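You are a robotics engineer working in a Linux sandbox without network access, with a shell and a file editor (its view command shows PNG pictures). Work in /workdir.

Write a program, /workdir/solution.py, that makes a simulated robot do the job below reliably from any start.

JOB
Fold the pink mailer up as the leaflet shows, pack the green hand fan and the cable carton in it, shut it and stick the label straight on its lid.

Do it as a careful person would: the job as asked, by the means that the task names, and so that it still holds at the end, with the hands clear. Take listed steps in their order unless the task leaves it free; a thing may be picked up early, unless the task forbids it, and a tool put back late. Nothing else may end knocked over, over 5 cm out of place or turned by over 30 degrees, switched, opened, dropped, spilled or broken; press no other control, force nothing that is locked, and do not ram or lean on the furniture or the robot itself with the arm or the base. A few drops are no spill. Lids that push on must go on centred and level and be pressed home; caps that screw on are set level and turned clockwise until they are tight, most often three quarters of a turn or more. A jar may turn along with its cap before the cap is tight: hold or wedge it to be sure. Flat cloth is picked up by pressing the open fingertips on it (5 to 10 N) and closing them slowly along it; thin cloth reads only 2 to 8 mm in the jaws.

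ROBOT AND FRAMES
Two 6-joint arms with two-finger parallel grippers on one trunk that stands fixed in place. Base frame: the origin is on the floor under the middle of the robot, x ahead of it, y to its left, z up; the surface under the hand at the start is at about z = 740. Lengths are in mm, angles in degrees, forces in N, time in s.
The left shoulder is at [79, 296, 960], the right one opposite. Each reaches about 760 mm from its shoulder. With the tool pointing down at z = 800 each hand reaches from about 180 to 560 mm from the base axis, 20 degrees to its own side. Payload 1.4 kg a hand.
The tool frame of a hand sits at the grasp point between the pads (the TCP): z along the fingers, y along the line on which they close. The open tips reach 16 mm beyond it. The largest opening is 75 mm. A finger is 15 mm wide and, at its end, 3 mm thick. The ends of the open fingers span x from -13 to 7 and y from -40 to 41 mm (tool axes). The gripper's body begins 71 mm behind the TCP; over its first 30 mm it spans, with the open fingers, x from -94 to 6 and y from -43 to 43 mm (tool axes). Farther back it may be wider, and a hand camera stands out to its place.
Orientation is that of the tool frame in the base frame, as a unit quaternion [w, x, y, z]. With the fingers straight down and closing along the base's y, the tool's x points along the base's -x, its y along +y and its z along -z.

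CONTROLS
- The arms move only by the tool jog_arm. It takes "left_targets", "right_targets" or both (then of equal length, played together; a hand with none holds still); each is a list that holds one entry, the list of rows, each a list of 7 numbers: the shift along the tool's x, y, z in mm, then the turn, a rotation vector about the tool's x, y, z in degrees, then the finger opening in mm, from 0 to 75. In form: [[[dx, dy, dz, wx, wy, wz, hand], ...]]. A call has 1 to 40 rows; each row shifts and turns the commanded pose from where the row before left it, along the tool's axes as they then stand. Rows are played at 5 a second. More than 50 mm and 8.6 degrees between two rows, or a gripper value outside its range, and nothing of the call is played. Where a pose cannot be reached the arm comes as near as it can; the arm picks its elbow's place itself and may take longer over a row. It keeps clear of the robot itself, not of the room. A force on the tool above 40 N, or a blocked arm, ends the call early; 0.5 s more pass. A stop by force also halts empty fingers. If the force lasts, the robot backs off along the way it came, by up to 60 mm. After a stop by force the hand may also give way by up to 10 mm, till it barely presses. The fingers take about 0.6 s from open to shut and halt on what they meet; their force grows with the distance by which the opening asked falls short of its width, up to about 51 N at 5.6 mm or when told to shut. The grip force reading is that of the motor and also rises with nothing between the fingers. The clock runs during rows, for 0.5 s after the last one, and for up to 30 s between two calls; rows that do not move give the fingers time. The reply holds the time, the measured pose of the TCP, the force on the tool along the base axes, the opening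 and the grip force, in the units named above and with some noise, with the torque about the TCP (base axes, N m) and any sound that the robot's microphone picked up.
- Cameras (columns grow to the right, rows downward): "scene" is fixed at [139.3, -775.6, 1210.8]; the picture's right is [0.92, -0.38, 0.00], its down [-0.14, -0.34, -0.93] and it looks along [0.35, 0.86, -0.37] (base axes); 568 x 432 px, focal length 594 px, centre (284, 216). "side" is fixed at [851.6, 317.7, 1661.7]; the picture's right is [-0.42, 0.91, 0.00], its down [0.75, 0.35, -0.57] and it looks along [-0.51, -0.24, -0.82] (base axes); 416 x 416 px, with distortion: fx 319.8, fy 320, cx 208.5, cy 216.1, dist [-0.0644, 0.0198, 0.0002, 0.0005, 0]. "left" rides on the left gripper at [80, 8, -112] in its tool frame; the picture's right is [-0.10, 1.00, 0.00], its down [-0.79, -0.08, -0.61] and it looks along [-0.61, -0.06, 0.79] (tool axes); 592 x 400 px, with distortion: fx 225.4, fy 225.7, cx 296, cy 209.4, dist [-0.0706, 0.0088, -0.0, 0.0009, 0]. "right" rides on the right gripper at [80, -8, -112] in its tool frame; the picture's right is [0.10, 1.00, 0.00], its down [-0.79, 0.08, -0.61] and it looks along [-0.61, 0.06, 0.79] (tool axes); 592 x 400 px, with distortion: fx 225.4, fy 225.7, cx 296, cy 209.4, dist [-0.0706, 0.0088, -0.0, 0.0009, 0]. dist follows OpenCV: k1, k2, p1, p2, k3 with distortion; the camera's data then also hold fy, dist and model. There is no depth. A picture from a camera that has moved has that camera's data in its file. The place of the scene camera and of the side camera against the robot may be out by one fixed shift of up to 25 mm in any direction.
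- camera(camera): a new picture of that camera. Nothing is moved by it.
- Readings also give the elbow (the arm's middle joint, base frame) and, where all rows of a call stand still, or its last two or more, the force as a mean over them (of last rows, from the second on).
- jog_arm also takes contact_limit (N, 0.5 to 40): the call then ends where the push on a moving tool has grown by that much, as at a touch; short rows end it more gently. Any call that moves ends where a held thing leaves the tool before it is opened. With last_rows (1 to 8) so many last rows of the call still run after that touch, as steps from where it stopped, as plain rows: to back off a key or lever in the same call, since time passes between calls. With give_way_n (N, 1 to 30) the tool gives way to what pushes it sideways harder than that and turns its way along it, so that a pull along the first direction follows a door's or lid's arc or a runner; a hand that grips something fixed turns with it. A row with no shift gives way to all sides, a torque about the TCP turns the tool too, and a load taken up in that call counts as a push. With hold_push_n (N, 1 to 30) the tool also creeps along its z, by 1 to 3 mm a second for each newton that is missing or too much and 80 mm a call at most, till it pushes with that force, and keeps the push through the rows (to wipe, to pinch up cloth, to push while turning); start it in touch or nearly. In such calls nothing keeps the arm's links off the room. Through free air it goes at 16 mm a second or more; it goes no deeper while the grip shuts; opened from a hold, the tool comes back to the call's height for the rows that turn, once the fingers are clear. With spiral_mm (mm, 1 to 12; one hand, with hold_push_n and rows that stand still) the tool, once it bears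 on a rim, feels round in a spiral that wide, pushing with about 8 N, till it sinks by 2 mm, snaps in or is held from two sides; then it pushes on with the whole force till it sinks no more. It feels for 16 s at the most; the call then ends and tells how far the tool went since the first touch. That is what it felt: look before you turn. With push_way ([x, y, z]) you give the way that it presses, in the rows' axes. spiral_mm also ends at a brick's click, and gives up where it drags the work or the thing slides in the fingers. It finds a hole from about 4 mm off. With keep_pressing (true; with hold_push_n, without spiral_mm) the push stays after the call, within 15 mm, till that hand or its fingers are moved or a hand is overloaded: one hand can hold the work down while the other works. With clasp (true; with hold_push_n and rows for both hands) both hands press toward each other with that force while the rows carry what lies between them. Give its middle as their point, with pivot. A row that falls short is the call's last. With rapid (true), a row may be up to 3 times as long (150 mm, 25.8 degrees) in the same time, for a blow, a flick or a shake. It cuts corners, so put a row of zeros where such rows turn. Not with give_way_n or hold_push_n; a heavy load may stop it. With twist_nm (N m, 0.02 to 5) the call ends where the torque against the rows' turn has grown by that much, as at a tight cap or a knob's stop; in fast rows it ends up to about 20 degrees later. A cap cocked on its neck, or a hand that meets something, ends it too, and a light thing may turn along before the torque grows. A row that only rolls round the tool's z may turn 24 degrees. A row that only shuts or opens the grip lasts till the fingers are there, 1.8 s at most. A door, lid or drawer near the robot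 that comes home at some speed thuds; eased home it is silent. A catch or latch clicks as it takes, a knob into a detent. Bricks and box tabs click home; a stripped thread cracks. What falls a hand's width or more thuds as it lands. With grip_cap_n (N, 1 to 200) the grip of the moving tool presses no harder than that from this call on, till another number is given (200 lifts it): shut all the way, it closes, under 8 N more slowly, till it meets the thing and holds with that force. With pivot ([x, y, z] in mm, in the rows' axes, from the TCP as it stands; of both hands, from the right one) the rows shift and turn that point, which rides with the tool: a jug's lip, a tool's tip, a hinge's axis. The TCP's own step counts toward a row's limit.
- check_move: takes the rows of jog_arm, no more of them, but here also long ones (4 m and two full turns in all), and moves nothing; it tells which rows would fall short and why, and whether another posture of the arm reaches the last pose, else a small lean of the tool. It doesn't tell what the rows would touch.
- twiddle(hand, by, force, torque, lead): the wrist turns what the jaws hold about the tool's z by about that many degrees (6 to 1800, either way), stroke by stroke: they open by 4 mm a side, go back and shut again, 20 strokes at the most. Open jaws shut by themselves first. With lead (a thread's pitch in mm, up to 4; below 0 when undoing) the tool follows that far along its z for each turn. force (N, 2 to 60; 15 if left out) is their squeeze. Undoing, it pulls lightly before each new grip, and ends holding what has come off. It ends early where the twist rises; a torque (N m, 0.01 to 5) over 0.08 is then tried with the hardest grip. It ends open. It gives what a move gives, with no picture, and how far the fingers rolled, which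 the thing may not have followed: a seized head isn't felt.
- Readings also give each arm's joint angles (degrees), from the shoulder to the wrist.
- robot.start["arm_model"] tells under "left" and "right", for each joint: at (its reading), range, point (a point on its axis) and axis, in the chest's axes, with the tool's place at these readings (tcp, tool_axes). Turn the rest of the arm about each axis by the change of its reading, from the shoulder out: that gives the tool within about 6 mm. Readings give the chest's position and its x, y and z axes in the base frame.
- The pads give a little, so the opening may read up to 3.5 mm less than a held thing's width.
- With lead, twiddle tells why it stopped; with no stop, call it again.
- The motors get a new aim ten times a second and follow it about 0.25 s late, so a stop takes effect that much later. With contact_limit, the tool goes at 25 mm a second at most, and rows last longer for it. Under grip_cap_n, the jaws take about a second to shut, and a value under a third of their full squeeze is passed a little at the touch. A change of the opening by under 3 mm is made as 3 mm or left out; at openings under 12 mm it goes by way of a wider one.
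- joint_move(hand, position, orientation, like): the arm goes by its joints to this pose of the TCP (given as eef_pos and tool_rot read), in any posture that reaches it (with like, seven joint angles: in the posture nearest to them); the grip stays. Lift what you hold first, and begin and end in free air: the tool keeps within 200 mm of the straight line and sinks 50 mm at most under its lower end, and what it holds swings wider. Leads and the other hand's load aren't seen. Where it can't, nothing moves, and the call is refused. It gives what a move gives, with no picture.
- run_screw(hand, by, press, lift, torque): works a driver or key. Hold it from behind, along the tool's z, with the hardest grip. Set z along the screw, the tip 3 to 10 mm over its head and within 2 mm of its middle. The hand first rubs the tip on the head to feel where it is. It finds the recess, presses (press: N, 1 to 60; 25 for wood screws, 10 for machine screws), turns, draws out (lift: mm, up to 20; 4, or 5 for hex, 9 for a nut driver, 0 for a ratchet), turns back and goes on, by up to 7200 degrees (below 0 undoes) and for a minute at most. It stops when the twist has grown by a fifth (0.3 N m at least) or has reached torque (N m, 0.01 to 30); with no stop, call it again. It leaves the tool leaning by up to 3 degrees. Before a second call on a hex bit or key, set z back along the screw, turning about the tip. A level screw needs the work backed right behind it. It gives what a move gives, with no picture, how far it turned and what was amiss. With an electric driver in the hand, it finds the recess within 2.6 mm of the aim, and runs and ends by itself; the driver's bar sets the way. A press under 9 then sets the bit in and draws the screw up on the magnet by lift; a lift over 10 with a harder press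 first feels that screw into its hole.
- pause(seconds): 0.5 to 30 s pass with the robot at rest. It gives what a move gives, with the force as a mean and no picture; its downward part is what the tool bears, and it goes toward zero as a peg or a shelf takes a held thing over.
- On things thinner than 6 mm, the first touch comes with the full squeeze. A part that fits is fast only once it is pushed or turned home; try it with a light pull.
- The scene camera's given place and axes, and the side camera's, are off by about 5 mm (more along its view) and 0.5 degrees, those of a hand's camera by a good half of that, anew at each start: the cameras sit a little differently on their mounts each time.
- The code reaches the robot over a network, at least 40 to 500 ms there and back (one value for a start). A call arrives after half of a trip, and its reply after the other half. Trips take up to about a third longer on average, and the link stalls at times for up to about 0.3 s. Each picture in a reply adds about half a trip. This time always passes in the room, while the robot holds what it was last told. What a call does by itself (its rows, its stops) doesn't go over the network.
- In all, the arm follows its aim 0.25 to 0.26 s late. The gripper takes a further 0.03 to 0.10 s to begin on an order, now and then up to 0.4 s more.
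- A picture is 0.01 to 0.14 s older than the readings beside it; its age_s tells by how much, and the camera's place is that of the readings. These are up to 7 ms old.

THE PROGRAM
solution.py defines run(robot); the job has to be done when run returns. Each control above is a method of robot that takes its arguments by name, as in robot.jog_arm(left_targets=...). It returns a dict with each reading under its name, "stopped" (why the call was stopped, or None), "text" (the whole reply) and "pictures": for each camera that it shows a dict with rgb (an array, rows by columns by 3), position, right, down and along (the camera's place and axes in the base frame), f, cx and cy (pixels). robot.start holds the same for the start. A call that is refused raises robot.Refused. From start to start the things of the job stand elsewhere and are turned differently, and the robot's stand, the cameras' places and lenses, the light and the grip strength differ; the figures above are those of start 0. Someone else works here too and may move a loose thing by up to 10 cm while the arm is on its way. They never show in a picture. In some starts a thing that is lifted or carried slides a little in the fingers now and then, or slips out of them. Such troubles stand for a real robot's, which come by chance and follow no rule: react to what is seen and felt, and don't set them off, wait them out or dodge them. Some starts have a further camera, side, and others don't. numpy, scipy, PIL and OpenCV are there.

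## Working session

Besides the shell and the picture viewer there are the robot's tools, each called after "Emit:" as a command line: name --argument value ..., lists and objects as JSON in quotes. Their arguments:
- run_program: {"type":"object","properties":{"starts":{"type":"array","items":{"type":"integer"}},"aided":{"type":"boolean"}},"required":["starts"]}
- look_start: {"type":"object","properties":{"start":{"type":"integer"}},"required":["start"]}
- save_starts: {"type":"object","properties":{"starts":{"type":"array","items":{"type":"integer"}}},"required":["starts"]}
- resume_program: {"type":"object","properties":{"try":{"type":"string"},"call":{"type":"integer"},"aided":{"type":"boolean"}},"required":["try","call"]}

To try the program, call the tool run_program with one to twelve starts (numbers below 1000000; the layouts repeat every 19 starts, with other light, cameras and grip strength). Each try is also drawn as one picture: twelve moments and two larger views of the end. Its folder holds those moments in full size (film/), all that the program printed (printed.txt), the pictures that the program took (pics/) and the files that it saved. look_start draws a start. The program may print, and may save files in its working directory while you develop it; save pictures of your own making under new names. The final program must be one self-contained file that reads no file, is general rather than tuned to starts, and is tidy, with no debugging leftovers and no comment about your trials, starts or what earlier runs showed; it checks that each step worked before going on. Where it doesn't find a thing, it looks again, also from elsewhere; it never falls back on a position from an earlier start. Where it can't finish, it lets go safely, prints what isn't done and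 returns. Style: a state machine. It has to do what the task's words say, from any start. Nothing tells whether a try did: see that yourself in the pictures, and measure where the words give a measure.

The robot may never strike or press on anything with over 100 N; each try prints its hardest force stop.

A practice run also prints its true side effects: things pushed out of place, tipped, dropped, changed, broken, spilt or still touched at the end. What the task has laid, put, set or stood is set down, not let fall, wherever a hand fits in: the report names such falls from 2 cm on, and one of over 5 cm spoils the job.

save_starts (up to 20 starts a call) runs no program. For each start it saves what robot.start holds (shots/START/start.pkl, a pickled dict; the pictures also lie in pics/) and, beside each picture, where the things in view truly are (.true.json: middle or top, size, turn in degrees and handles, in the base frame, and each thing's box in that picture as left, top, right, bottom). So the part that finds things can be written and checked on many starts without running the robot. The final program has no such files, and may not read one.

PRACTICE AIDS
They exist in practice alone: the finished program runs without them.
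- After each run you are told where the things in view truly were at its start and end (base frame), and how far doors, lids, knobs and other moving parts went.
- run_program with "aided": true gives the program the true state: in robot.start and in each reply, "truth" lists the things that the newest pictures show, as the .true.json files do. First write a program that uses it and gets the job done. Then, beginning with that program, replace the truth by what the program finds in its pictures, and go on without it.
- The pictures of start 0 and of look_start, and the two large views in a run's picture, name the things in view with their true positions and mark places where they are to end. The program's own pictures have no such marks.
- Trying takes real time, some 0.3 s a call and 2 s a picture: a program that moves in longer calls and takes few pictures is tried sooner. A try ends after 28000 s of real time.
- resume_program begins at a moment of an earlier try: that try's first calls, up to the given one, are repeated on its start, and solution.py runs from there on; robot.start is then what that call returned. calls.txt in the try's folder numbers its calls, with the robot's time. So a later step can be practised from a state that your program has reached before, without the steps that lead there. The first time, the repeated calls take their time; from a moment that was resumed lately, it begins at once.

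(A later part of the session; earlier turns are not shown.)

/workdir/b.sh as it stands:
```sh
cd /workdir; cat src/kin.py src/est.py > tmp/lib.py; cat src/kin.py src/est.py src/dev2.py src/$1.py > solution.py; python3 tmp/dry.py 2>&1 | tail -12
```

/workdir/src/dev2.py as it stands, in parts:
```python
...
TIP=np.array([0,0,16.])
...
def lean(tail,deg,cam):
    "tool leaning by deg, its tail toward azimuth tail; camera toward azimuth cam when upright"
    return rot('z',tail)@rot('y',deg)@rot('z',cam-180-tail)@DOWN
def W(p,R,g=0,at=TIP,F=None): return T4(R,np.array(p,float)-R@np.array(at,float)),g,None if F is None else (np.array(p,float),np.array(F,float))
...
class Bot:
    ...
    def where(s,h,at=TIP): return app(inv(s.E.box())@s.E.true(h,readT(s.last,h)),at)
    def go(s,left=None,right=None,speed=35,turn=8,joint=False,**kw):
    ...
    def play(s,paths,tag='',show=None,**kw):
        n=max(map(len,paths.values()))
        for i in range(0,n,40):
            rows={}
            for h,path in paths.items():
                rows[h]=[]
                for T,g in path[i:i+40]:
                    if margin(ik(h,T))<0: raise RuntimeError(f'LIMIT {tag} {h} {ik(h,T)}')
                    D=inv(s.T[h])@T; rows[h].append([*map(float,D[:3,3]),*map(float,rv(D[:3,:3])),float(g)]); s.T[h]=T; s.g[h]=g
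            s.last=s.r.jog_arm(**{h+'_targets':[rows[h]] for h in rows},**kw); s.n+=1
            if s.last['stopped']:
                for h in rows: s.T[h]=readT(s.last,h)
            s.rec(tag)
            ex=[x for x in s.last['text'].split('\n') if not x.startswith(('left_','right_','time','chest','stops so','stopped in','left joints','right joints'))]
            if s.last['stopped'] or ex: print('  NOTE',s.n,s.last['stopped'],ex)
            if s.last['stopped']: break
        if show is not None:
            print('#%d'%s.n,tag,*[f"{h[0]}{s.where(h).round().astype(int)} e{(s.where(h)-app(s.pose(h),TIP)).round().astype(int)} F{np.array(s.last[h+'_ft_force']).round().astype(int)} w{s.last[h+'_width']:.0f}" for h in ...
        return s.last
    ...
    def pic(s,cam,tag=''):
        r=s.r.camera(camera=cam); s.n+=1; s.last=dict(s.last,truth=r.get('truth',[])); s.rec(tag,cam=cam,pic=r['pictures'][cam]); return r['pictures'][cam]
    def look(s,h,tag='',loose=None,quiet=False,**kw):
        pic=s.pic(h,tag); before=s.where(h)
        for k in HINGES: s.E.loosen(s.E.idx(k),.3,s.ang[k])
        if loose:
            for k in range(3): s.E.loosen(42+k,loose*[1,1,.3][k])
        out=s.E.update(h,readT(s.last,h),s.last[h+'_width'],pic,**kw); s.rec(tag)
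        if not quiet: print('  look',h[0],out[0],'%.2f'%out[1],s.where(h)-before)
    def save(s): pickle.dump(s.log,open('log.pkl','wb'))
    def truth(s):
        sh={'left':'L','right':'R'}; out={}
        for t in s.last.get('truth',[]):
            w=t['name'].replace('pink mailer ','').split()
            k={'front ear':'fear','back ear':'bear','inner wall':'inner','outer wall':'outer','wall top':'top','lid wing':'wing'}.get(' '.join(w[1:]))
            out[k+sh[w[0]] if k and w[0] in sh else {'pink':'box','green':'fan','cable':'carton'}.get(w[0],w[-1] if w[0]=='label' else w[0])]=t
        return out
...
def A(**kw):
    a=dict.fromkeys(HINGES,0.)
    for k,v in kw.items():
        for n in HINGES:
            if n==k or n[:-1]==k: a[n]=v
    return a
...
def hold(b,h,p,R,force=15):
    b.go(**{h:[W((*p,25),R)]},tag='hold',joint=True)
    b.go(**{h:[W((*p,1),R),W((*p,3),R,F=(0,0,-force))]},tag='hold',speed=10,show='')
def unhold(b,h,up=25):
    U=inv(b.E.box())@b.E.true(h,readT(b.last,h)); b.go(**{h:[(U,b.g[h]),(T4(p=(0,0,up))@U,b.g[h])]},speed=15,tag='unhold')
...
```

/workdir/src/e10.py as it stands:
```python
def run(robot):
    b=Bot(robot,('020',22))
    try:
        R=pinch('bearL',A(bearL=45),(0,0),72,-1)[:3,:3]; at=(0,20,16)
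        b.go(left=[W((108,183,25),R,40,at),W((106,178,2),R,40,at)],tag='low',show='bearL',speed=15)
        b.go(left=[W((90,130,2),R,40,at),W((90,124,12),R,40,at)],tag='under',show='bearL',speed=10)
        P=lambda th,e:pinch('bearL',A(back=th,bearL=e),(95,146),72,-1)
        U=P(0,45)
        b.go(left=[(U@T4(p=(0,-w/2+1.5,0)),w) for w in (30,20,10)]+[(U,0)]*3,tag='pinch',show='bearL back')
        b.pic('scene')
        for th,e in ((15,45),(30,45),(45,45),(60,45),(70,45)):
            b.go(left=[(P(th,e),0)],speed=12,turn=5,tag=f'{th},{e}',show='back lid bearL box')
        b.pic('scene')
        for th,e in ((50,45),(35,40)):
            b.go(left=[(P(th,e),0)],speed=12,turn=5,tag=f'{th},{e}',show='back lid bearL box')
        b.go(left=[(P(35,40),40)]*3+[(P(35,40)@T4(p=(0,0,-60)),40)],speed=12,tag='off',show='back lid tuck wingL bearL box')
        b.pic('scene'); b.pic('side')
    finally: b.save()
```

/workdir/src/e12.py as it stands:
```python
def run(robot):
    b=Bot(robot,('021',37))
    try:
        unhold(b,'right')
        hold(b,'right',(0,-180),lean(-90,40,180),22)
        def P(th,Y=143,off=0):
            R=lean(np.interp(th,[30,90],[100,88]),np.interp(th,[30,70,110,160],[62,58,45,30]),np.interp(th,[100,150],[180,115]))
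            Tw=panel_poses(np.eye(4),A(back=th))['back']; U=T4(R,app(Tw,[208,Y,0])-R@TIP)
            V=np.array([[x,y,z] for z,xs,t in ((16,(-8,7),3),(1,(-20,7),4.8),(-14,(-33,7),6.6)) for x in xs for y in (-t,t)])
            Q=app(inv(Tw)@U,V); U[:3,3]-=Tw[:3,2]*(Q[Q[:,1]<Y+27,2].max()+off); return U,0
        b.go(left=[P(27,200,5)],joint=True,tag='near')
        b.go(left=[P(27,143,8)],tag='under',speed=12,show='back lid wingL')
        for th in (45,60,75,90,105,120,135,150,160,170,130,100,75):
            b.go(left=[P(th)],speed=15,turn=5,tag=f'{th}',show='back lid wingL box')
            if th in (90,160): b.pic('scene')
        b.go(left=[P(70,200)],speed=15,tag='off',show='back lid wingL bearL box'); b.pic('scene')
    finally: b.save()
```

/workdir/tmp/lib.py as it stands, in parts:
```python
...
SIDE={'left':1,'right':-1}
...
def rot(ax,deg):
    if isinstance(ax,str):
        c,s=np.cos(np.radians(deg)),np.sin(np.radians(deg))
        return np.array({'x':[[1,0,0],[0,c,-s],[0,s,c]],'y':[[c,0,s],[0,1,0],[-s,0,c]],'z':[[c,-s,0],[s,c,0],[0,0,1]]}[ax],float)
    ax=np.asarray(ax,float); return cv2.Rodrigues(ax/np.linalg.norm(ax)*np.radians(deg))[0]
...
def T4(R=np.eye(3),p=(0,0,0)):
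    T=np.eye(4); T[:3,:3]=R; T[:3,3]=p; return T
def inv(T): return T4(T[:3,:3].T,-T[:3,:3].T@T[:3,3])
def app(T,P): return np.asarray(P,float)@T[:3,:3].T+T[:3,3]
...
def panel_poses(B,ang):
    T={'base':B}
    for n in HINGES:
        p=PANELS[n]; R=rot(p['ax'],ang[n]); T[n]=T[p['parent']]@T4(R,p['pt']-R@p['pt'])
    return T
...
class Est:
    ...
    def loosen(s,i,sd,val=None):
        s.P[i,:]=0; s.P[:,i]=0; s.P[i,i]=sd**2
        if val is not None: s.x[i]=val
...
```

Emit:
resume_program --try "runs/021_start2" --call 37 --aided true

```text
start 2: the program ran to its end; ended at 89 s after 22 calls; force stops 0; side effects: mb right side is still touched; picture: runs/025_start2/film.png
truly, at the start (base frame, mm): pink mailer middle [318.0, -10.0, 741.0], turned -92.0 degrees; green hand fan middle [248.0, 391.0, 761.0], turned -166.0 degrees; pink mailer inside top [322.0, -10.0, 743.0], turned -92.0 degrees; cable carton middle [532.0, 304.0, 749.0], turned -173.0 degrees; label middle [503.0, -377.0, 815.0], turned -97.0 degrees; pink mailer left inner wall middle [325.0, 222.0, 741.0], turned to 0.0 degrees (shut 90.0, open 0.0); pink mailer left wall top middle [324.0, 182.0, 741.0], turned to 0.0 degrees (shut 90.0, open 0.0); pink mailer left outer wall middle [322.0, 141.0, 741.0], turned to 0.0 degrees (shut 90.0, open 0.0); pink mailer left back ear middle [420.0, 125.0, 741.0], turned to 0.0 degrees (shut 90.0, open 0.0); pink mailer right front ear middle [216.0, -144.0, 741.0], turned to -0.0 degrees (shut 90.0, open 0.0); pink mailer right outer wall middle [313.0, -160.0, 741.0], turned to -0.0 degrees (shut 90.0, open 0.0); pink mailer left front ear middle [224.0, 131.0, 741.0], turned to -0.0 degrees (shut 90.0, open 0.0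); pink mailer front wall middle [219.0, -7.0, 741.0], turned to 0.0 degrees (shut 90.0, open 0.0); pink mailer right wall top middle [312.0, -201.0, 741.0], turned to 0.0 degrees (shut 90.0, open 0.0); pink mailer right back ear middle [412.0, -150.0, 741.0], turned to 0.0 degrees (shut 90.0, open 0.0); pink mailer right inner wall middle [311.0, -242.0, 741.0], turned to 0.0 degrees (shut 90.0, open 0.0)
truly, at the end (base frame, mm): pink mailer middle [302.0, -10.0, 742.0], turned -87.0 degrees; green hand fan middle [248.0, 391.0, 761.0], turned -166.0 degrees; pink mailer inside top [306.0, -10.0, 743.0], turned -87.0 degrees; cable carton middle [532.0, 304.0, 749.0], turned -173.0 degrees; label middle [503.0, -377.0, 815.0], turned -97.0 degrees; pink mailer right wall top middle [312.0, -201.0, 741.0], turned to 1.7 degrees (shut 90.0, open 0.0); pink mailer right inner wall middle [314.0, -242.0, 743.0], turned to 0.0 degrees (shut 90.0, open 0.0); pink mailer right outer wall middle [310.0, -161.0, 741.0], turned to -0.1 degrees (shut 90.0, open 0.0); pink mailer left lid wing middle [441.0, 124.0, 843.0], turned to 29.2 degrees (shut 90.0, open 0.0); pink mailer right back ear middle [400.0, -143.0, 763.0], turned to -1.3 degrees (shut 90.0, open 0.0); pink mailer right front ear middle [212.0, -152.0, 742.0], turned to 1.3 degrees (shut 90.0, open 0.0); pink mailer left back ear middle [379.0, 129.0, 773.0], turned to 25.1 degrees (shut 90.0, open 0.0); pink mailer right lid wing middle [465.0, -132.0, 835.0], turned to 0.0 degrees (shut 90.0, open 0.0); pink mailer lid middle [458.0, -2.0, 835.0], turned to 17.7 degrees (shut 90.0, open 0.0); pink mailer left wall top middle [293.0, 182.0, 742.0], turned to 1.1 degrees (shut 90.0, open 0.0); pink mailer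 left inner wall middle [291.0, 222.0, 743.0], turned to 0.6 degrees (shut 90.0, open 0.0)
truly, parts that move: pink mailer left inner wall turns from 90 (shut) to 0 (open) degrees: 0 at the start, 0 to 0.6 on the way, 0.6 at the end; pink mailer left wall top turns from 90 (shut) to 0 (open) degrees: 0 at the start, 0 to 1.4 on the way, 1.1 at the end; pink mailer left outer wall turns from 90 (shut) to 0 (open) degrees: 0 at the start, -2.7 to 0 on the way, 0 at the end; pink mailer left back ear turns from 90 (shut) to 0 (open) degrees: 0 at the start, 0 to 25.5 on the way, 25.1 at the end; pink mailer right front ear turns from 90 (shut) to 0 (open) degrees: -0 at the start, -0 to 2.7 on the way, 1.3 at the end; pink mailer right outer wall turns from 90 (shut) to 0 (open) degrees: -0 at the start, -0.1 to 2.8 on the way, -0.1 at the end; pink mailer left front ear turns from 90 (shut) to 0 (open) degrees: -0 at the start, -0 to -0 on the way, -0 at the end; pink mailer front wall turns from 90 (shut) to 0 (open) degrees: 0 at the start, 0 to 0 on the way, 0 at the end
#40 hold r[  -1 -183    1] e[ 9 38 41] F[ 0  1 19] w0
#42 under l[205 143  38] e[-2  0 -2] F[ 1  1 -1] w0 back=27 lid=-0 wingL=-0
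#43 45 l[181 145  85] e[ 0  2 -4] F[ 4  1 -1] w0 back=36 lid=0 wingL=5 [318.0, -9.0, 746.0, -2.0, 2]
#44 60 l[155 147 115] e[ 3  4 -4] F[ 6  2 -2] w0 back=36 lid=2 wingL=10 [318.0, -9.0, 748.0, -2.0, 3]
#45 75 l[118 146 135] e[ 4  3 -5] F[ 4  1 -1] w0 back=36 lid=4 wingL=14 [318.0, -9.0, 748.0, -2.0, 3]
#46 90 l[ 79 147 143] e[ 9  4 -5] F[4 2 0] w0 back=36 lid=4 wingL=16 [314.0, -9.0, 749.0, 0.0, 3]
#48 105 l[ 40 148 141] e[ 8  5 -4] F[-2  0  0] w0 back=36 lid=4 wingL=21 [303.0, -10.0, 746.0, 3.0, 2]
#49 120 l[  5 146 131] e[10  3 -1] F[5 2 0] w0 back=36 lid=4 wingL=24 [303.0, -10.0, 743.0, 3.0, 1]
#50 135 l[-28 146 111] e[8 3 1] F[2 1 0] w0 back=36 lid=4 wingL=42 [302.0, -10.0, 743.0, 3.0, 1]
#51 150 l[-58 143  82] e[4 0 2] F[0 3 2] w0 back=36 lid=4 wingL=57 [302.0, -10.0, 743.0, 3.0, 1]
#52 160 l[-71 140  64] e[ 3 -3  7] F[-5  5  6] w0 back=36 lid=4 wingL=71 [302.0, -10.0, 742.0, 3.0, 0]
#54 170 l[-82 139  37] e[ 0 -4  5] F[-1  3  6] w0 back=36 lid=4 wingL=79 [302.0, -10.0, 741.0, 3.0, 0]
#55 130 l[-31 145 117] e[-4  2 -2] F[ 0  0 -1] w0 back=36 lid=4 wingL=39 [302.0, -10.0, 742.0, 3.0, 0]
#56 100 l[ 43 145 149] e[-2  2  2] F[-4  0 -1] w0 back=36 lid=20 wingL=39 [302.0, -10.0, 742.0, 3.0, 0]
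#57 75 l[110 144 140] e[-3  1  1] F[-4 -2  0] w0 back=38 lid=18 wingL=34 [302.0, -10.0, 742.0, 3.0, 0]
#58 off l[124 201 134] e[-3  1  0] F[-3 -2  1] w0 back=38 lid=18 wingL=29 bearL=25 [302.0, -10.0, 742.0, 3.0, 0]
```

View /workdir/runs/025_start2/film.png

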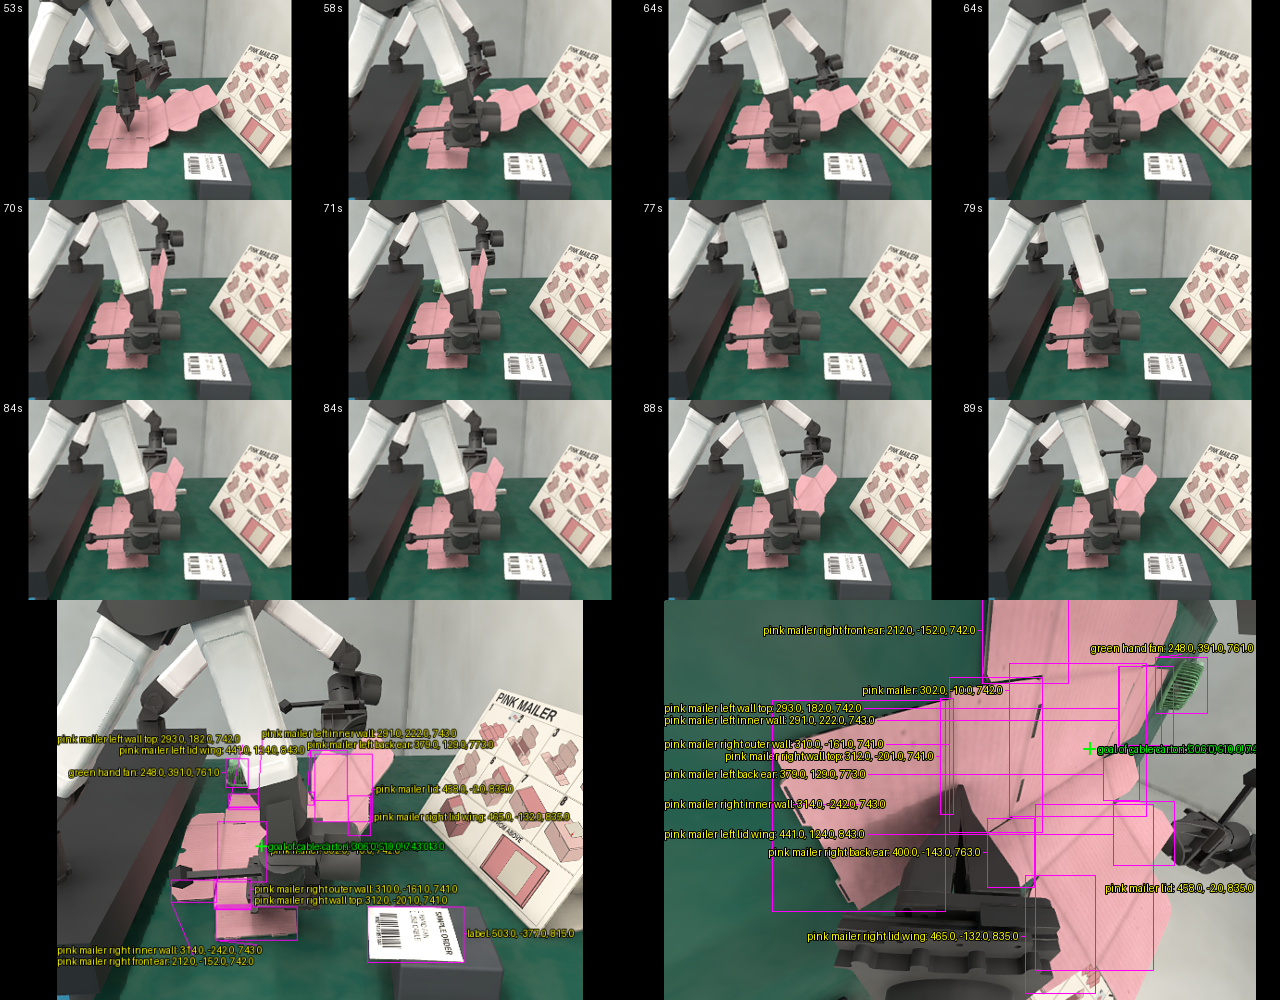

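```bash
cd /workdir; python3 - <<'E'
s=open('src/e12.py').read()
s=s.replace("('021',37)","('025',42)").replace("        unhold(b,'right')\n        hold(b,'right',(0,-180),lean(-90,40,180),22)\n","        b.pic('side')\n")
s=s.replace("        b.go(left=[P(27,200,5)],joint=True,tag='near')\n        b.go(left=[P(27,143,8)],tag='under',speed=12,show='back lid wingL')\n","")
s=s.replace("(45,60,75,90,105,120,135,150,160,170,130,100,75)","(45,60,75,90,100,110,120,130,140,150,160)").replace("'back lid wingL box')\n            if th in (90,160): b.pic('scene')","'back lid wingL bearL bearR outerL box')")
s=s.replace("        b.go(left=[P(70,200)],speed=15,tag='off',show='back lid wingL bearL box'); b.pic('scene')\n","")
open('src/e12.py','w').write(s)
s=open('src/dev2.py').read()
s=s.replace("""*[f"{k}={s.ang[k]:.0f}" if k!='box'""","""*[f"{k}={s.ang[k]:.0f}{'' if k in s.truth() else '?'}" if k!='box'""")
open('src/dev2.py','w').write(s)
E
sh b.sh e12
```

```text
dry ok
```

Emit:
resume_program --try "runs/025_start2" --call 42 --aided true

```text
start 2: the program ran to its end; ended at 81 s after 12 calls; force stops 0; side effects: mb right side is still touched; mb left dust is still touched; picture: runs/026_start2/film.png
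truly, at the start (base frame, mm): pink mailer middle [318.0, -10.0, 741.0], turned -92.0 degrees; green hand fan middle [248.0, 391.0, 761.0], turned -166.0 degrees; pink mailer inside top [322.0, -10.0, 743.0], turned -92.0 degrees; cable carton middle [532.0, 304.0, 749.0], turned -173.0 degrees; label middle [503.0, -377.0, 815.0], turned -97.0 degrees; pink mailer left inner wall middle [325.0, 222.0, 741.0], turned to 0.0 degrees (shut 90.0, open 0.0); pink mailer left wall top middle [324.0, 182.0, 741.0], turned to 0.0 degrees (shut 90.0, open 0.0); pink mailer left outer wall middle [322.0, 141.0, 741.0], turned to 0.0 degrees (shut 90.0, open 0.0); pink mailer left back ear middle [420.0, 125.0, 741.0], turned to 0.0 degrees (shut 90.0, open 0.0); pink mailer right front ear middle [216.0, -144.0, 741.0], turned to -0.0 degrees (shut 90.0, open 0.0); pink mailer right outer wall middle [313.0, -160.0, 741.0], turned to -0.0 degrees (shut 90.0, open 0.0); pink mailer left front ear middle [224.0, 131.0, 741.0], turned to -0.0 degrees (shut 90.0, open 0.0); pink mailer front wall middle [219.0, -7.0, 741.0], turned to 0.0 degrees (shut 90.0, open 0.0); pink mailer right wall top middle [312.0, -201.0, 741.0], turned to 0.0 degrees (shut 90.0, open 0.0); pink mailer right back ear middle [412.0, -150.0, 741.0], turned to 0.0 degrees (shut 90.0, open 0.0); pink mailer right inner wall middle [311.0, -242.0, 741.0], turned to 0.0 degrees (shut 90.0, open 0.0)
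truly, at the end (base frame, mm): pink mailer middle [302.0, -10.0, 742.0], turned -87.0 degrees; green hand fan middle [248.0, 391.0, 761.0], turned -166.0 degrees; pink mailer inside top [306.0, -10.0, 744.0], turned -87.0 degrees; cable carton middle [532.0, 304.0, 749.0], turned -173.0 degrees; label middle [503.0, -377.0, 815.0], turned -97.0 degrees; pink mailer right wall top middle [312.0, -201.0, 741.0], turned to 1.7 degrees (shut 90.0, open 0.0); pink mailer right inner wall middle [314.0, -242.0, 743.0], turned to 0.0 degrees (shut 90.0, open 0.0); pink mailer right outer wall middle [310.0, -161.0, 741.0], turned to 0.3 degrees (shut 90.0, open 0.0); pink mailer left lid wing middle [301.0, 101.0, 864.0], turned to 70.5 degrees (shut 90.0, open 0.0); pink mailer right back ear middle [366.0, -145.0, 777.0], turned to -1.4 degrees (shut 90.0, open 0.0); pink mailer left outer wall middle [294.0, 141.0, 742.0], turned to -1.6 degrees (shut 90.0, open 0.0); pink mailer left wall top middle [292.0, 182.0, 741.0], turned to 1.3 degrees (shut 90.0, open 0.0); pink mailer left front ear middle [197.0, 123.0, 743.0], turned to -0.0 degrees (shut 90.0, open 0.0); pink mailer left back ear middle [340.0, 127.0, 777.0], turned to 25.1 degrees (shut 90.0, open 0.0); pink mailer right front ear middle [211.0, -152.0, 742.0], turned to 1.4 degrees (shut 90.0, open 0.0); pink mailer left inner wall middle [290.0, 222.0, 742.0], turned to 0.4 degrees (shut 90.0, open 0.0)
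truly, parts that move: pink mailer left inner wall turns from 90 (shut) to 0 (open) degrees: 0 at the start, 0 to 0.4 on the way, 0.4 at the end; pink mailer left wall top turns from 90 (shut) to 0 (open) degrees: 0 at the start, 0 to 1.3 on the way, 1.3 at the end; pink mailer left outer wall turns from 90 (shut) to 0 (open) degrees: 0 at the start, -2.1 to 0 on the way, -1.6 at the end; pink mailer left back ear turns from 90 (shut) to 0 (open) degrees: 0 at the start, 0 to 25.5 on the way, 25.1 at the end; pink mailer right front ear turns from 90 (shut) to 0 (open) degrees: -0 at the start, -0 to 2.5 on the way, 1.4 at the end; pink mailer right outer wall turns from 90 (shut) to 0 (open) degrees: -0 at the start, -0.1 to 2.7 on the way, 0.3 at the end; pink mailer left front ear turns from 90 (shut) to 0 (open) degrees: -0 at the start, -0 to -0 on the way, -0 at the end; pink mailer front wall turns from 90 (shut) to 0 (open) degrees: 0 at the start, 0 to 0 on the way, 0 at the end
#44 45 l[182 145  85] e[ 0  2 -4] F[ 2  1 -2] w0 back=36 lid=0 wingL=5 bearL=25 bearR=0 outerL=0? [318.0, -9.0, 746.0, -2.0, 2]
#45 60 l[154 147 114] e[ 2  4 -5] F[-3 -2  0] w0 back=36? lid=2 wingL=10 bearL=25 bearR=0 outerL=-0 [318.0, -9.0, 748.0, -2.0, 3]
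#46 75 l[117 147 135] e[ 4  4 -5] F[ 2  1 -1] w0 back=36? lid=3 wingL=13 bearL=25 bearR=-1 outerL=-0 [318.0, -9.0, 748.0, -2.0, 3]
#47 90 l[ 79 147 144] e[ 9  4 -4] F[ 4  2 -1] w0 back=36? lid=4 wingL=17 bearL=25 bearR=-2 outerL=-0 [313.0, -9.0, 749.0, 0.0, 3]
#48 100 l[ 53 148 143] e[ 8  5 -5] F[0 1 0] w0 back=36? lid=4 wingL=22 bearL=25 bearR=-2 outerL=-0 [305.0, -10.0, 747.0, 2.0, 3]
#49 110 l[ 28 147 140] e[ 9  4 -2] F[3 2 0] w0 back=36? lid=4 wingL=26 bearL=25 bearR=-1 outerL=-0 [302.0, -10.0, 745.0, 3.0, 2]
#50 120 l[  4 146 133] e[9 3 0] F[-1  0  0] w0 back=36? lid=4 wingL=27 bearL=25 bearR=-1 outerL=-0 [302.0, -10.0, 743.0, 3.0, 1]
#51 130 l[-16 144 119] e[10  1  0] F[5 1 0] w0 back=36? lid=4? wingL=38 bearL=25 bearR=-1 outerL=-1 [302.0, -10.0, 742.0, 3.0, 0]
#52 140 l[-38 143 102] e[8 0 0] F[4 1 0] w0 back=36? lid=4? wingL=52 bearL=25 bearR=-1 outerL=-0 [302.0, -10.0, 742.0, 3.0, 0]
#53 150 l[-58 143  83] e[4 0 3] F[2 2 3] w0 back=36? lid=4? wingL=58 bearL=25 bearR=-1 outerL=-2 [302.0, -10.0, 743.0, 3.0, 1]
#54 160 l[-71 141  65] e[ 4 -2  8] F[-1  4  5] w0 back=36? lid=4? wingL=70 bearL=25 bearR=-1 outerL=-2 [302.0, -10.0, 742.0, 3.0, 0]
```

```bash
cd /workdir; cat > src/e12.py <<'E'
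def run(robot):
    b=Bot(robot,('021',37))
    try:
        R=lean(90,20,180)
        b.go(left=[W((100,158,70),R)],joint=True,tag='near')
        b.go(left=[W((108,158,3),R)],speed=10,tag='flatten',show='back bearL')
        b.go(left=[W((108,158,60),R)],speed=10,tag='flatten',show='back bearL')
        unhold(b,'right')
        hold(b,'right',(0,-172),lean(-90,30,180),28)
        b.pic('right')
        def P(th,Y=130,off=0):
            R=lean(np.interp(th,[30,90],[100,88]),np.interp(th,[30,70,110,160],[62,58,45,30]),np.interp(th,[100,150],[180,115]))
            Tw=panel_poses(np.eye(4),A(back=th))['back']; U=T4(R,app(Tw,[200,Y,0])-R@TIP)
            V=np.array([[x,y,z] for z,xs,t in ((16,(-8,7),3),(1,(-20,7),4.8),(-14,(-33,7),6.6)) for x in xs for y in (-t,t)])
            Q=app(inv(Tw)@U,V); U[:3,3]-=Tw[:3,2]*(Q[Q[:,1]<Y+27,2].max()+off); return U,0
        b.go(left=[P(24,200,5)],joint=True,tag='near')
        b.go(left=[P(24,143,8)],tag='under',speed=12,show='back lid wingL')
        for th in (60,90,110,125,140,155,170):
            b.go(left=[P(th,np.interp(th,[70,130],[143,105]))],speed=15,turn=5,tag=f'{th}',show='back lid wingL bearL bearR outerL box')
        b.go(left=[P(110,120),P(70,143),P(70,210)],speed=15,tag='off',show='back lid wingL bearL box'); b.pic('scene')
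    finally: b.save()
E
sh b.sh e12
```

```text
dry ok
'hold' table -13 r f-1
```

Emit:
resume_program --try "runs/021_start2" --call 37 --aided true

```text
start 2: the program ran to its end; ended at 89 s after 18 calls; force stops 0; side effects: mb right side is still touched; picture: runs/027_start2/film.png
truly, at the start (base frame, mm): pink mailer middle [318.0, -10.0, 741.0], turned -92.0 degrees; green hand fan middle [248.0, 391.0, 761.0], turned -166.0 degrees; pink mailer inside top [322.0, -10.0, 743.0], turned -92.0 degrees; cable carton middle [532.0, 304.0, 749.0], turned -173.0 degrees; label middle [503.0, -377.0, 815.0], turned -97.0 degrees; pink mailer left inner wall middle [325.0, 222.0, 741.0], turned to 0.0 degrees (shut 90.0, open 0.0); pink mailer left wall top middle [324.0, 182.0, 741.0], turned to 0.0 degrees (shut 90.0, open 0.0); pink mailer left outer wall middle [322.0, 141.0, 741.0], turned to 0.0 degrees (shut 90.0, open 0.0); pink mailer left back ear middle [420.0, 125.0, 741.0], turned to 0.0 degrees (shut 90.0, open 0.0); pink mailer right front ear middle [216.0, -144.0, 741.0], turned to -0.0 degrees (shut 90.0, open 0.0); pink mailer right outer wall middle [313.0, -160.0, 741.0], turned to -0.0 degrees (shut 90.0, open 0.0); pink mailer left front ear middle [224.0, 131.0, 741.0], turned to -0.0 degrees (shut 90.0, open 0.0); pink mailer front wall middle [219.0, -7.0, 741.0], turned to 0.0 degrees (shut 90.0, open 0.0); pink mailer right wall top middle [312.0, -201.0, 741.0], turned to 0.0 degrees (shut 90.0, open 0.0); pink mailer right back ear middle [412.0, -150.0, 741.0], turned to 0.0 degrees (shut 90.0, open 0.0); pink mailer right inner wall middle [311.0, -242.0, 741.0], turned to 0.0 degrees (shut 90.0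, open 0.0)
truly, at the end (base frame, mm): pink mailer middle [317.0, -13.0, 741.0], turned -91.0 degrees; green hand fan middle [248.0, 391.0, 761.0], turned -166.0 degrees; pink mailer inside top [321.0, -13.0, 743.0], turned -91.0 degrees; cable carton middle [532.0, 304.0, 749.0], turned -173.0 degrees; label middle [503.0, -377.0, 815.0], turned -97.0 degrees; pink mailer right wall top middle [314.0, -205.0, 741.0], turned to 1.2 degrees (shut 90.0, open 0.0); pink mailer right outer wall middle [315.0, -164.0, 741.0], turned to -0.1 degrees (shut 90.0, open 0.0); pink mailer right inner wall middle [314.0, -245.0, 742.0], turned to 0.0 degrees (shut 90.0, open 0.0); pink mailer right front ear middle [217.0, -150.0, 742.0], turned to 1.2 degrees (shut 90.0, open 0.0); pink mailer right back ear middle [411.0, -152.0, 751.0], turned to -0.6 degrees (shut 90.0, open 0.0); pink mailer left lid wing middle [508.0, 112.0, 786.0], turned to 20.8 degrees (shut 90.0, open 0.0); pink mailer left back ear middle [414.0, 122.0, 756.0], turned to 10.4 degrees (shut 90.0, open 0.0); pink mailer left inner wall middle [320.0, 219.0, 742.0], turned to -0.1 degrees (shut 90.0, open 0.0); pink mailer left wall top middle [320.0, 178.0, 742.0], turned to -0.1 degrees (shut 90.0, open 0.0); pink mailer right lid wing middle [507.0, -146.0, 776.0], turned to -0.0 degrees (shut 90.0, open 0.0); pink mailer left outer wall middle [319.0, 138.0, 742.0], turned to 0.1 degrees (shut 90.0, open 0.0)
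truly, parts that move: pink mailer left inner wall turns from 90 (shut) to 0 (open) degrees: 0 at the start, -0.1 to 0 on the way, -0.1 at the end; pink mailer left wall top turns from 90 (shut) to 0 (open) degrees: 0 at the start, -0.1 to 0 on the way, -0.1 at the end; pink mailer left outer wall turns from 90 (shut) to 0 (open) degrees: 0 at the start, -0.1 to 0.1 on the way, 0.1 at the end; pink mailer left back ear turns from 90 (shut) to 0 (open) degrees: 0 at the start, -0.5 to 25.5 on the way, 10.4 at the end; pink mailer right front ear turns from 90 (shut) to 0 (open) degrees: -0 at the start, -0 to 3.3 on the way, 1.2 at the end; pink mailer right outer wall turns from 90 (shut) to 0 (open) degrees: -0 at the start, -0.1 to 3.5 on the way, -0.1 at the end; pink mailer left front ear turns from 90 (shut) to 0 (open) degrees: -0 at the start, -0 to -0 on the way, -0 at the end; pink mailer front wall turns from 90 (shut) to 0 (open) degrees: 0 at the start, 0 to 0 on the way, 0 at the end
#39 flatten l[114 157  10] e[ 6 -1  7] F[0 0 2] w0 back=7 bearL=-0
#40 flatten l[105 158  57] e[-3  0 -3] F[ 4  0 -1] w0 back=14 bearL=10
#43 hold r[  -1 -175    0] e[22 45 39] F[ 1  1 26] w0
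#46 under l[199 147  26] e[-2  4 -3] F[ 1  2 -1] w0 back=17 lid=-1 wingL=2
#47 60 l[151 146 107] e[ 3  3 -4] F[-1 -1  0] w0 back=17? lid=2 wingL=10 bearL=10 bearR=0 outerL=-0 [317.0, -14.0, 748.0, -1.0, 4]
#48 90 l[ 80 135 135] e[10  4 -5] F[ 6  2 -2] w0 back=17? lid=4 wingL=45 bearL=10 bearR=-1 outerL=-0 [317.0, -13.0, 746.0, -1.0, 2]
#49 110 l[ 20 117 134] e[-2  0  0] F[2 0 0] w0 back=17? lid=4? wingL=21 bearL=10 bearR=-1 outerL=0 [317.0, -13.0, 741.0, -1.0, 0]
#50 125 l[-12 108 121] e[-1  0  1] F[1 0 1] w0 back=17? lid=4? wingL=21? bearL=10 bearR=-1 outerL=0 [317.0, -13.0, 741.0, -1.0, 0]
#51 140 l[-41 104  96] e[-1 -1 -1] F[3 0 0] w0 back=17? lid=4? wingL=21? bearL=10 bearR=-1 outerL=0 [317.0, -13.0, 741.0, -1.0, 0]
#52 155 l[-61 104  66] e[ 1 -1  1] F[ 2 -2 -1] w0 back=17? lid=4? wingL=21? bearL=10 bearR=-1 outerL=0 [317.0, -13.0, 741.0, -1.0, 0]
#53 170 l[-74 104  33] e[ 0 -1  3] F[1 0 2] w0 back=17? lid=4? wingL=21? bearL=10 bearR=-1 outerL=0 [317.0, -13.0, 741.0, -1.0, 0]
#54 off l[122 209 130] e[-2 -1  4] F[-3 -1 -1] w0 back=17? lid=4? wingL=21 bearL=10 [317.0, -13.0, 741.0, -1.0, 0]
```

```bash
cd /workdir; cat > src/e12.py <<'E'
def run(robot):
    b=Bot(robot,('027',44))
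    try:
        def P(th,Y=86,off=0):
            R=lean(np.interp(th,[15,90],[102,88]),np.interp(th,[15,70,110,160],[62,58,45,20]),np.interp(th,[100,150],[180,110]))
            Tw=panel_poses(np.eye(4),A(back=th))['back']; U=T4(R,app(Tw,[np.interp(th,[60,130],[247,200]),Y,0])-R@TIP)
            V=np.array([[x,y,z] for z,xs,t in ((16,(-8,7),3),(1,(-20,7),4.8),(-14,(-33,7),6.6)) for x in xs for y in (-t,t)])
            Q=app(inv(Tw)@U,V); U[:3,3]-=Tw[:3,2]*(Q[Q[:,1]<104,2].max()+off); return U,0
        def th():
            t=b.truth(); B=T4(rot('z',b.tbox[3]),b.tbox[:3])
            if 'bearR' in t: p=app(inv(B),t['bearR']['centre']); print('    back~%.0f'%np.degrees(np.arctan2(p[2],p[0]-61.5)))
        b.go(left=[P(16,190,5)],joint=True,tag='near')
        b.go(left=[P(14,86,8)],tag='under',speed=12,show='back lid wingL')
        for a in (40,60,90,110,125,140,155,170):
            b.go(left=[P(a,np.interp(a,[70,130],[86,60]))],speed=15,turn=5,tag=f'{a}',show='lid wingL bearL bearR outerL outerR box'); th()
        b.go(left=[P(a,np.interp(a,[70,130],[86,60])) for a in (140,110,80,60,40)]+[P(40,200)],speed=15,tag='off',show='back lid wingL bearL box'); th(); b.pic('scene')
    finally: b.save()
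E
sh b.sh e12
```

```text
Traceback (most recent call last):
  File "/workdir/tmp/dry.py", line 23, in <module>
    try: g['run'](Fake()); print('dry ok')
         ~~~~~~~~^^^^^^^^
  File "<string>", line 334, in run
  File "<string>", line 330, in P
ValueError: zero-size array to reduction operation maximum which has no identity
```

```bash
cd /workdir; sed -i 's/Q\[Q\[:,1\]<104,2\]/Q[Q[:,1]<Y+18,2]/; s/if .bearR. in t:/if b.tbox and "bearR" in t:/' src/e12.py; sh b.sh e12
```

```text
dry ok
```

Emit:
resume_program --try "runs/027_start2" --call 44 --aided true

```text
start 2: the program ran to its end; ended at 95 s after 12 calls; force stops 0; side effects: mb right side is still touched; picture: runs/028_start2/film.png
truly, at the start (base frame, mm): pink mailer middle [318.0, -10.0, 741.0], turned -92.0 degrees; green hand fan middle [248.0, 391.0, 761.0], turned -166.0 degrees; pink mailer inside top [322.0, -10.0, 743.0], turned -92.0 degrees; cable carton middle [532.0, 304.0, 749.0], turned -173.0 degrees; label middle [503.0, -377.0, 815.0], turned -97.0 degrees; pink mailer left inner wall middle [325.0, 222.0, 741.0], turned to 0.0 degrees (shut 90.0, open 0.0); pink mailer left wall top middle [324.0, 182.0, 741.0], turned to 0.0 degrees (shut 90.0, open 0.0); pink mailer left outer wall middle [322.0, 141.0, 741.0], turned to 0.0 degrees (shut 90.0, open 0.0); pink mailer left back ear middle [420.0, 125.0, 741.0], turned to 0.0 degrees (shut 90.0, open 0.0); pink mailer right front ear middle [216.0, -144.0, 741.0], turned to -0.0 degrees (shut 90.0, open 0.0); pink mailer right outer wall middle [313.0, -160.0, 741.0], turned to -0.0 degrees (shut 90.0, open 0.0); pink mailer left front ear middle [224.0, 131.0, 741.0], turned to -0.0 degrees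 (shut 90.0, open 0.0); pink mailer front wall middle [219.0, -7.0, 741.0], turned to 0.0 degrees (shut 90.0, open 0.0); pink mailer right wall top middle [312.0, -201.0, 741.0], turned to 0.0 degrees (shut 90.0, open 0.0); pink mailer right back ear middle [412.0, -150.0, 741.0], turned to 0.0 degrees (shut 90.0, open 0.0); pink mailer right inner wall middle [311.0, -242.0, 741.0], turned to 0.0 degrees (shut 90.0, open 0.0)
truly, at the end (base frame, mm): pink mailer middle [317.0, -13.0, 741.0], turned -91.0 degrees; green hand fan middle [248.0, 391.0, 761.0], turned -166.0 degrees; pink mailer inside top [321.0, -13.0, 743.0], turned -91.0 degrees; cable carton middle [532.0, 304.0, 749.0], turned -173.0 degrees; label middle [503.0, -377.0, 815.0], turned -97.0 degrees; pink mailer right wall top middle [314.0, -205.0, 741.0], turned to 1.0 degrees (shut 90.0, open 0.0); pink mailer right outer wall middle [315.0, -164.0, 741.0], turned to -0.1 degrees (shut 90.0, open 0.0); pink mailer right inner wall middle [314.0, -245.0, 742.0], turned to 0.0 degrees (shut 90.0, open 0.0); pink mailer right back ear middle [387.0, -152.0, 776.0], turned to -4.6 degrees (shut 90.0, open 0.0); pink mailer right front ear middle [217.0, -150.0, 742.0], turned to 1.4 degrees (shut 90.0, open 0.0); pink mailer right lid wing middle [401.0, -145.0, 874.0], turned to 0.0 degrees (shut 90.0, open 0.0); pink mailer left lid wing middle [404.0, 116.0, 874.0], turned to 0.3 degrees (shut 90.0, open 0.0); pink mailer left back ear middle [390.0, 123.0, 776.0], turned to -3.3 degrees (shut 90.0, open 0.0); pink mailer back wall middle [387.0, -14.0, 778.0], turned to 76.7 degrees (shut 90.0, open 0.0); pink mailer front wall middle [218.0, -12.0, 742.0], turned to 0.0 degrees (shut 90.0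, open 0.0); pink mailer lid middle [403.0, -15.0, 874.0], turned to 6.6 degrees (shut 90.0, open 0.0)
truly, parts that move: pink mailer left inner wall turns from 90 (shut) to 0 (open) degrees: 0 at the start, 0 to 0 on the way, -0 at the end; pink mailer left wall top turns from 90 (shut) to 0 (open) degrees: 0 at the start, 0 to 0 on the way, -0 at the end; pink mailer left outer wall turns from 90 (shut) to 0 (open) degrees: 0 at the start, 0 to 0 on the way, 0 at the end; pink mailer left back ear turns from 90 (shut) to 0 (open) degrees: 0 at the start, -3.3 to 25.5 on the way, -3.3 at the end; pink mailer right front ear turns from 90 (shut) to 0 (open) degrees: -0 at the start, -0 to 1.4 on the way, 1.4 at the end; pink mailer right outer wall turns from 90 (shut) to 0 (open) degrees: -0 at the start, -0.1 to 1.4 on the way, -0.1 at the end; pink mailer left front ear turns from 90 (shut) to 0 (open) degrees: -0 at the start, -0 to -0 on the way, -0 at the end; pink mailer front wall turns from 90 (shut) to 0 (open) degrees: 0 at the start, 0 to 0 on the way, 0 at the end
#46 under l[249  92  24] e[ 3  6 -1] F[ 7  2 -2] w0 back=15 lid=-1 wingL=-0
#47 40 l[214  90 100] e[ 0  4 -8] F[-4  0  0] w0 lid=2 wingL=0 bearL=10 bearR=0 outerL=0? outerR=0 [317.0, -13.0, 742.0, -1.0, 0]
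    back~36
#48 60 l[169  88 150] e[ 3  2 -5] F[ 5  0 -2] w0 lid=5 wingL=0 bearL=10 bearR=0 outerL=0? outerR=1 [317.0, -13.0, 744.0, -1.0, 1]
    back~50
#49 90 l[ 77  79 168] e[7 2 2] F[4 2 0] w0 lid=8 wingL=0 bearL=10 bearR=0 outerL=0? outerR=0 [317.0, -13.0, 742.0, -1.0, 0]
    back~80
#50 110 l[ 24  68 151] e[7 0 4] F[-1  0  0] w0 lid=8 wingL=0 bearL=10 bearR=0 outerL=0? outerR=-0 [317.0, -13.0, 742.0, -1.0, 0]
    back~101
#51 125 l[ -6  60 126] e[ 7 -2  4] F[4 0 0] w0 lid=8 wingL=0 bearL=10 bearR=0 outerL=0? outerR=1 [317.0, -13.0, 743.0, -1.0, 1]
    back~118
#52 140 l[-35  56 100] e[ 5 -4  4] F[3 0 0] w0 lid=7 wingL=0 bearL=2 bearR=-0 outerL=0? outerR=0 [317.0, -13.0, 742.0, -1.0, 0]
    back~133
#53 155 l[-47  51  78] e[15 -9 13] F[2 0 4] w0 lid=17 wingL=0 bearL=2? bearR=-4 outerL=0? outerR=-0 [317.0, -13.0, 741.0, -1.0, 0]
    back~134
#54 170 l[-55  50  63] e[ 19 -10  33] F[-1  5 23] w0 lid=21 wingL=0 bearL=2? bearR=-12 outerL=0? outerR=-0 [317.0, -13.0, 741.0, -1.0, 0]
    back~133
#55 off l[213 200 109] e[-1  0  0] F[-5 -3 -1] w0 back=77 lid=7 wingL=0 bearL=-3 [317.0, -13.0, 741.0, -1.0, 0]
    back~73
```

```bash
cd /workdir
cat > src/e13.py <<'E'
def run(robot):
    b=Bot(robot,('028',56))
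    try:
        unhold(b,'right'); R={h:lean(90*SIDE[h],10,110*SIDE[h]) for h in H}
        b.go(left=[W((100,230,160),lean(90,40,180))],joint=True)
        b.go(**{h:[W((0,215*SIDE[h],30),R[h])] for h in H},joint=True,tag='over')
        for h in H: b.look(h,loose=4)
        b.go(**{h:[W((0,215*SIDE[h],2),R[h]),W((0,215*SIDE[h],3),R[h],F=(0,0,-4))] for h in H},speed=10,tag='press',show='box')
        for d in (25,60):
            b.go(**{h:[W((d,215*SIDE[h],3),R[h],F=(2,0,-4))] for h in H},speed=8,tag='drag',show='box')
        b.go(**{h:[W((60,215*SIDE[h],3),R[h]),W((60,215*SIDE[h],30),R[h])] for h in H},speed=10,tag='up',show='box')
        for h in H: b.look(h,loose=30,radii=(30,20,12,8,5,3,3)) if h=='left' and b.E.loosen(42,10,b.E.x[42]+b.tbox[0]-317) is None else b.look(h)
        print(b.E.x[42:48])
        hold(b,'right',(0,-175),lean(-90,30,180),22); b.pic('right')
        def P(th,Y=70,f=0):
            R=lean(np.interp(th,[75,110],[80,88]),np.interp(th,[75,110,150],[58,45,15]),np.interp(th,[100,150],[180,110]))
            Tw=panel_poses(np.eye(4),A(back=th))['back']; U=T4(R,app(Tw,[126,Y,0])-R@TIP)
            V=np.array([[x,y,z] for z,xs,t in ((16,(-8,7),3),(1,(-20,7),4.8),(-14,(-33,7),6.6)) for x in xs for y in (-t,t)])
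            Q=app(inv(Tw)@U,V); U[:3,3]-=Tw[:3,2]*(Q[Q[:,1]<Y+18,2].max()); return U,0,(app(U,TIP),Tw[:3,2]*f)
        b.go(left=[P(65,200)],joint=True,tag='near')
        b.go(left=[P(65,85),P(90,85,2),P(110,75,3),P(130,60,3)],speed=15,turn=5,tag='130',show='back lid box')
        for f in (3,8,14,20,28):
            b.go(left=[P(135+f*.7,60,f)],speed=8,turn=5,tag=f'F{f}',show='back lid bearL bearR box')
            p=b.where('left'); print('   ~%.0f'%np.degrees(np.arctan2(p[2]-3,p[0]-61.5)))
        b.go(left=[P(130,60),P(110,75),P(90,85),P(70,85),P(70,200)],speed=15,tag='off',show='back lid bearL bearR box'); b.pic('left')
    finally: b.save()
E
sh b.sh e13
```

```text
dry ok
'unhold' table -1 r f-1
'hold' table -6 r f-1
```

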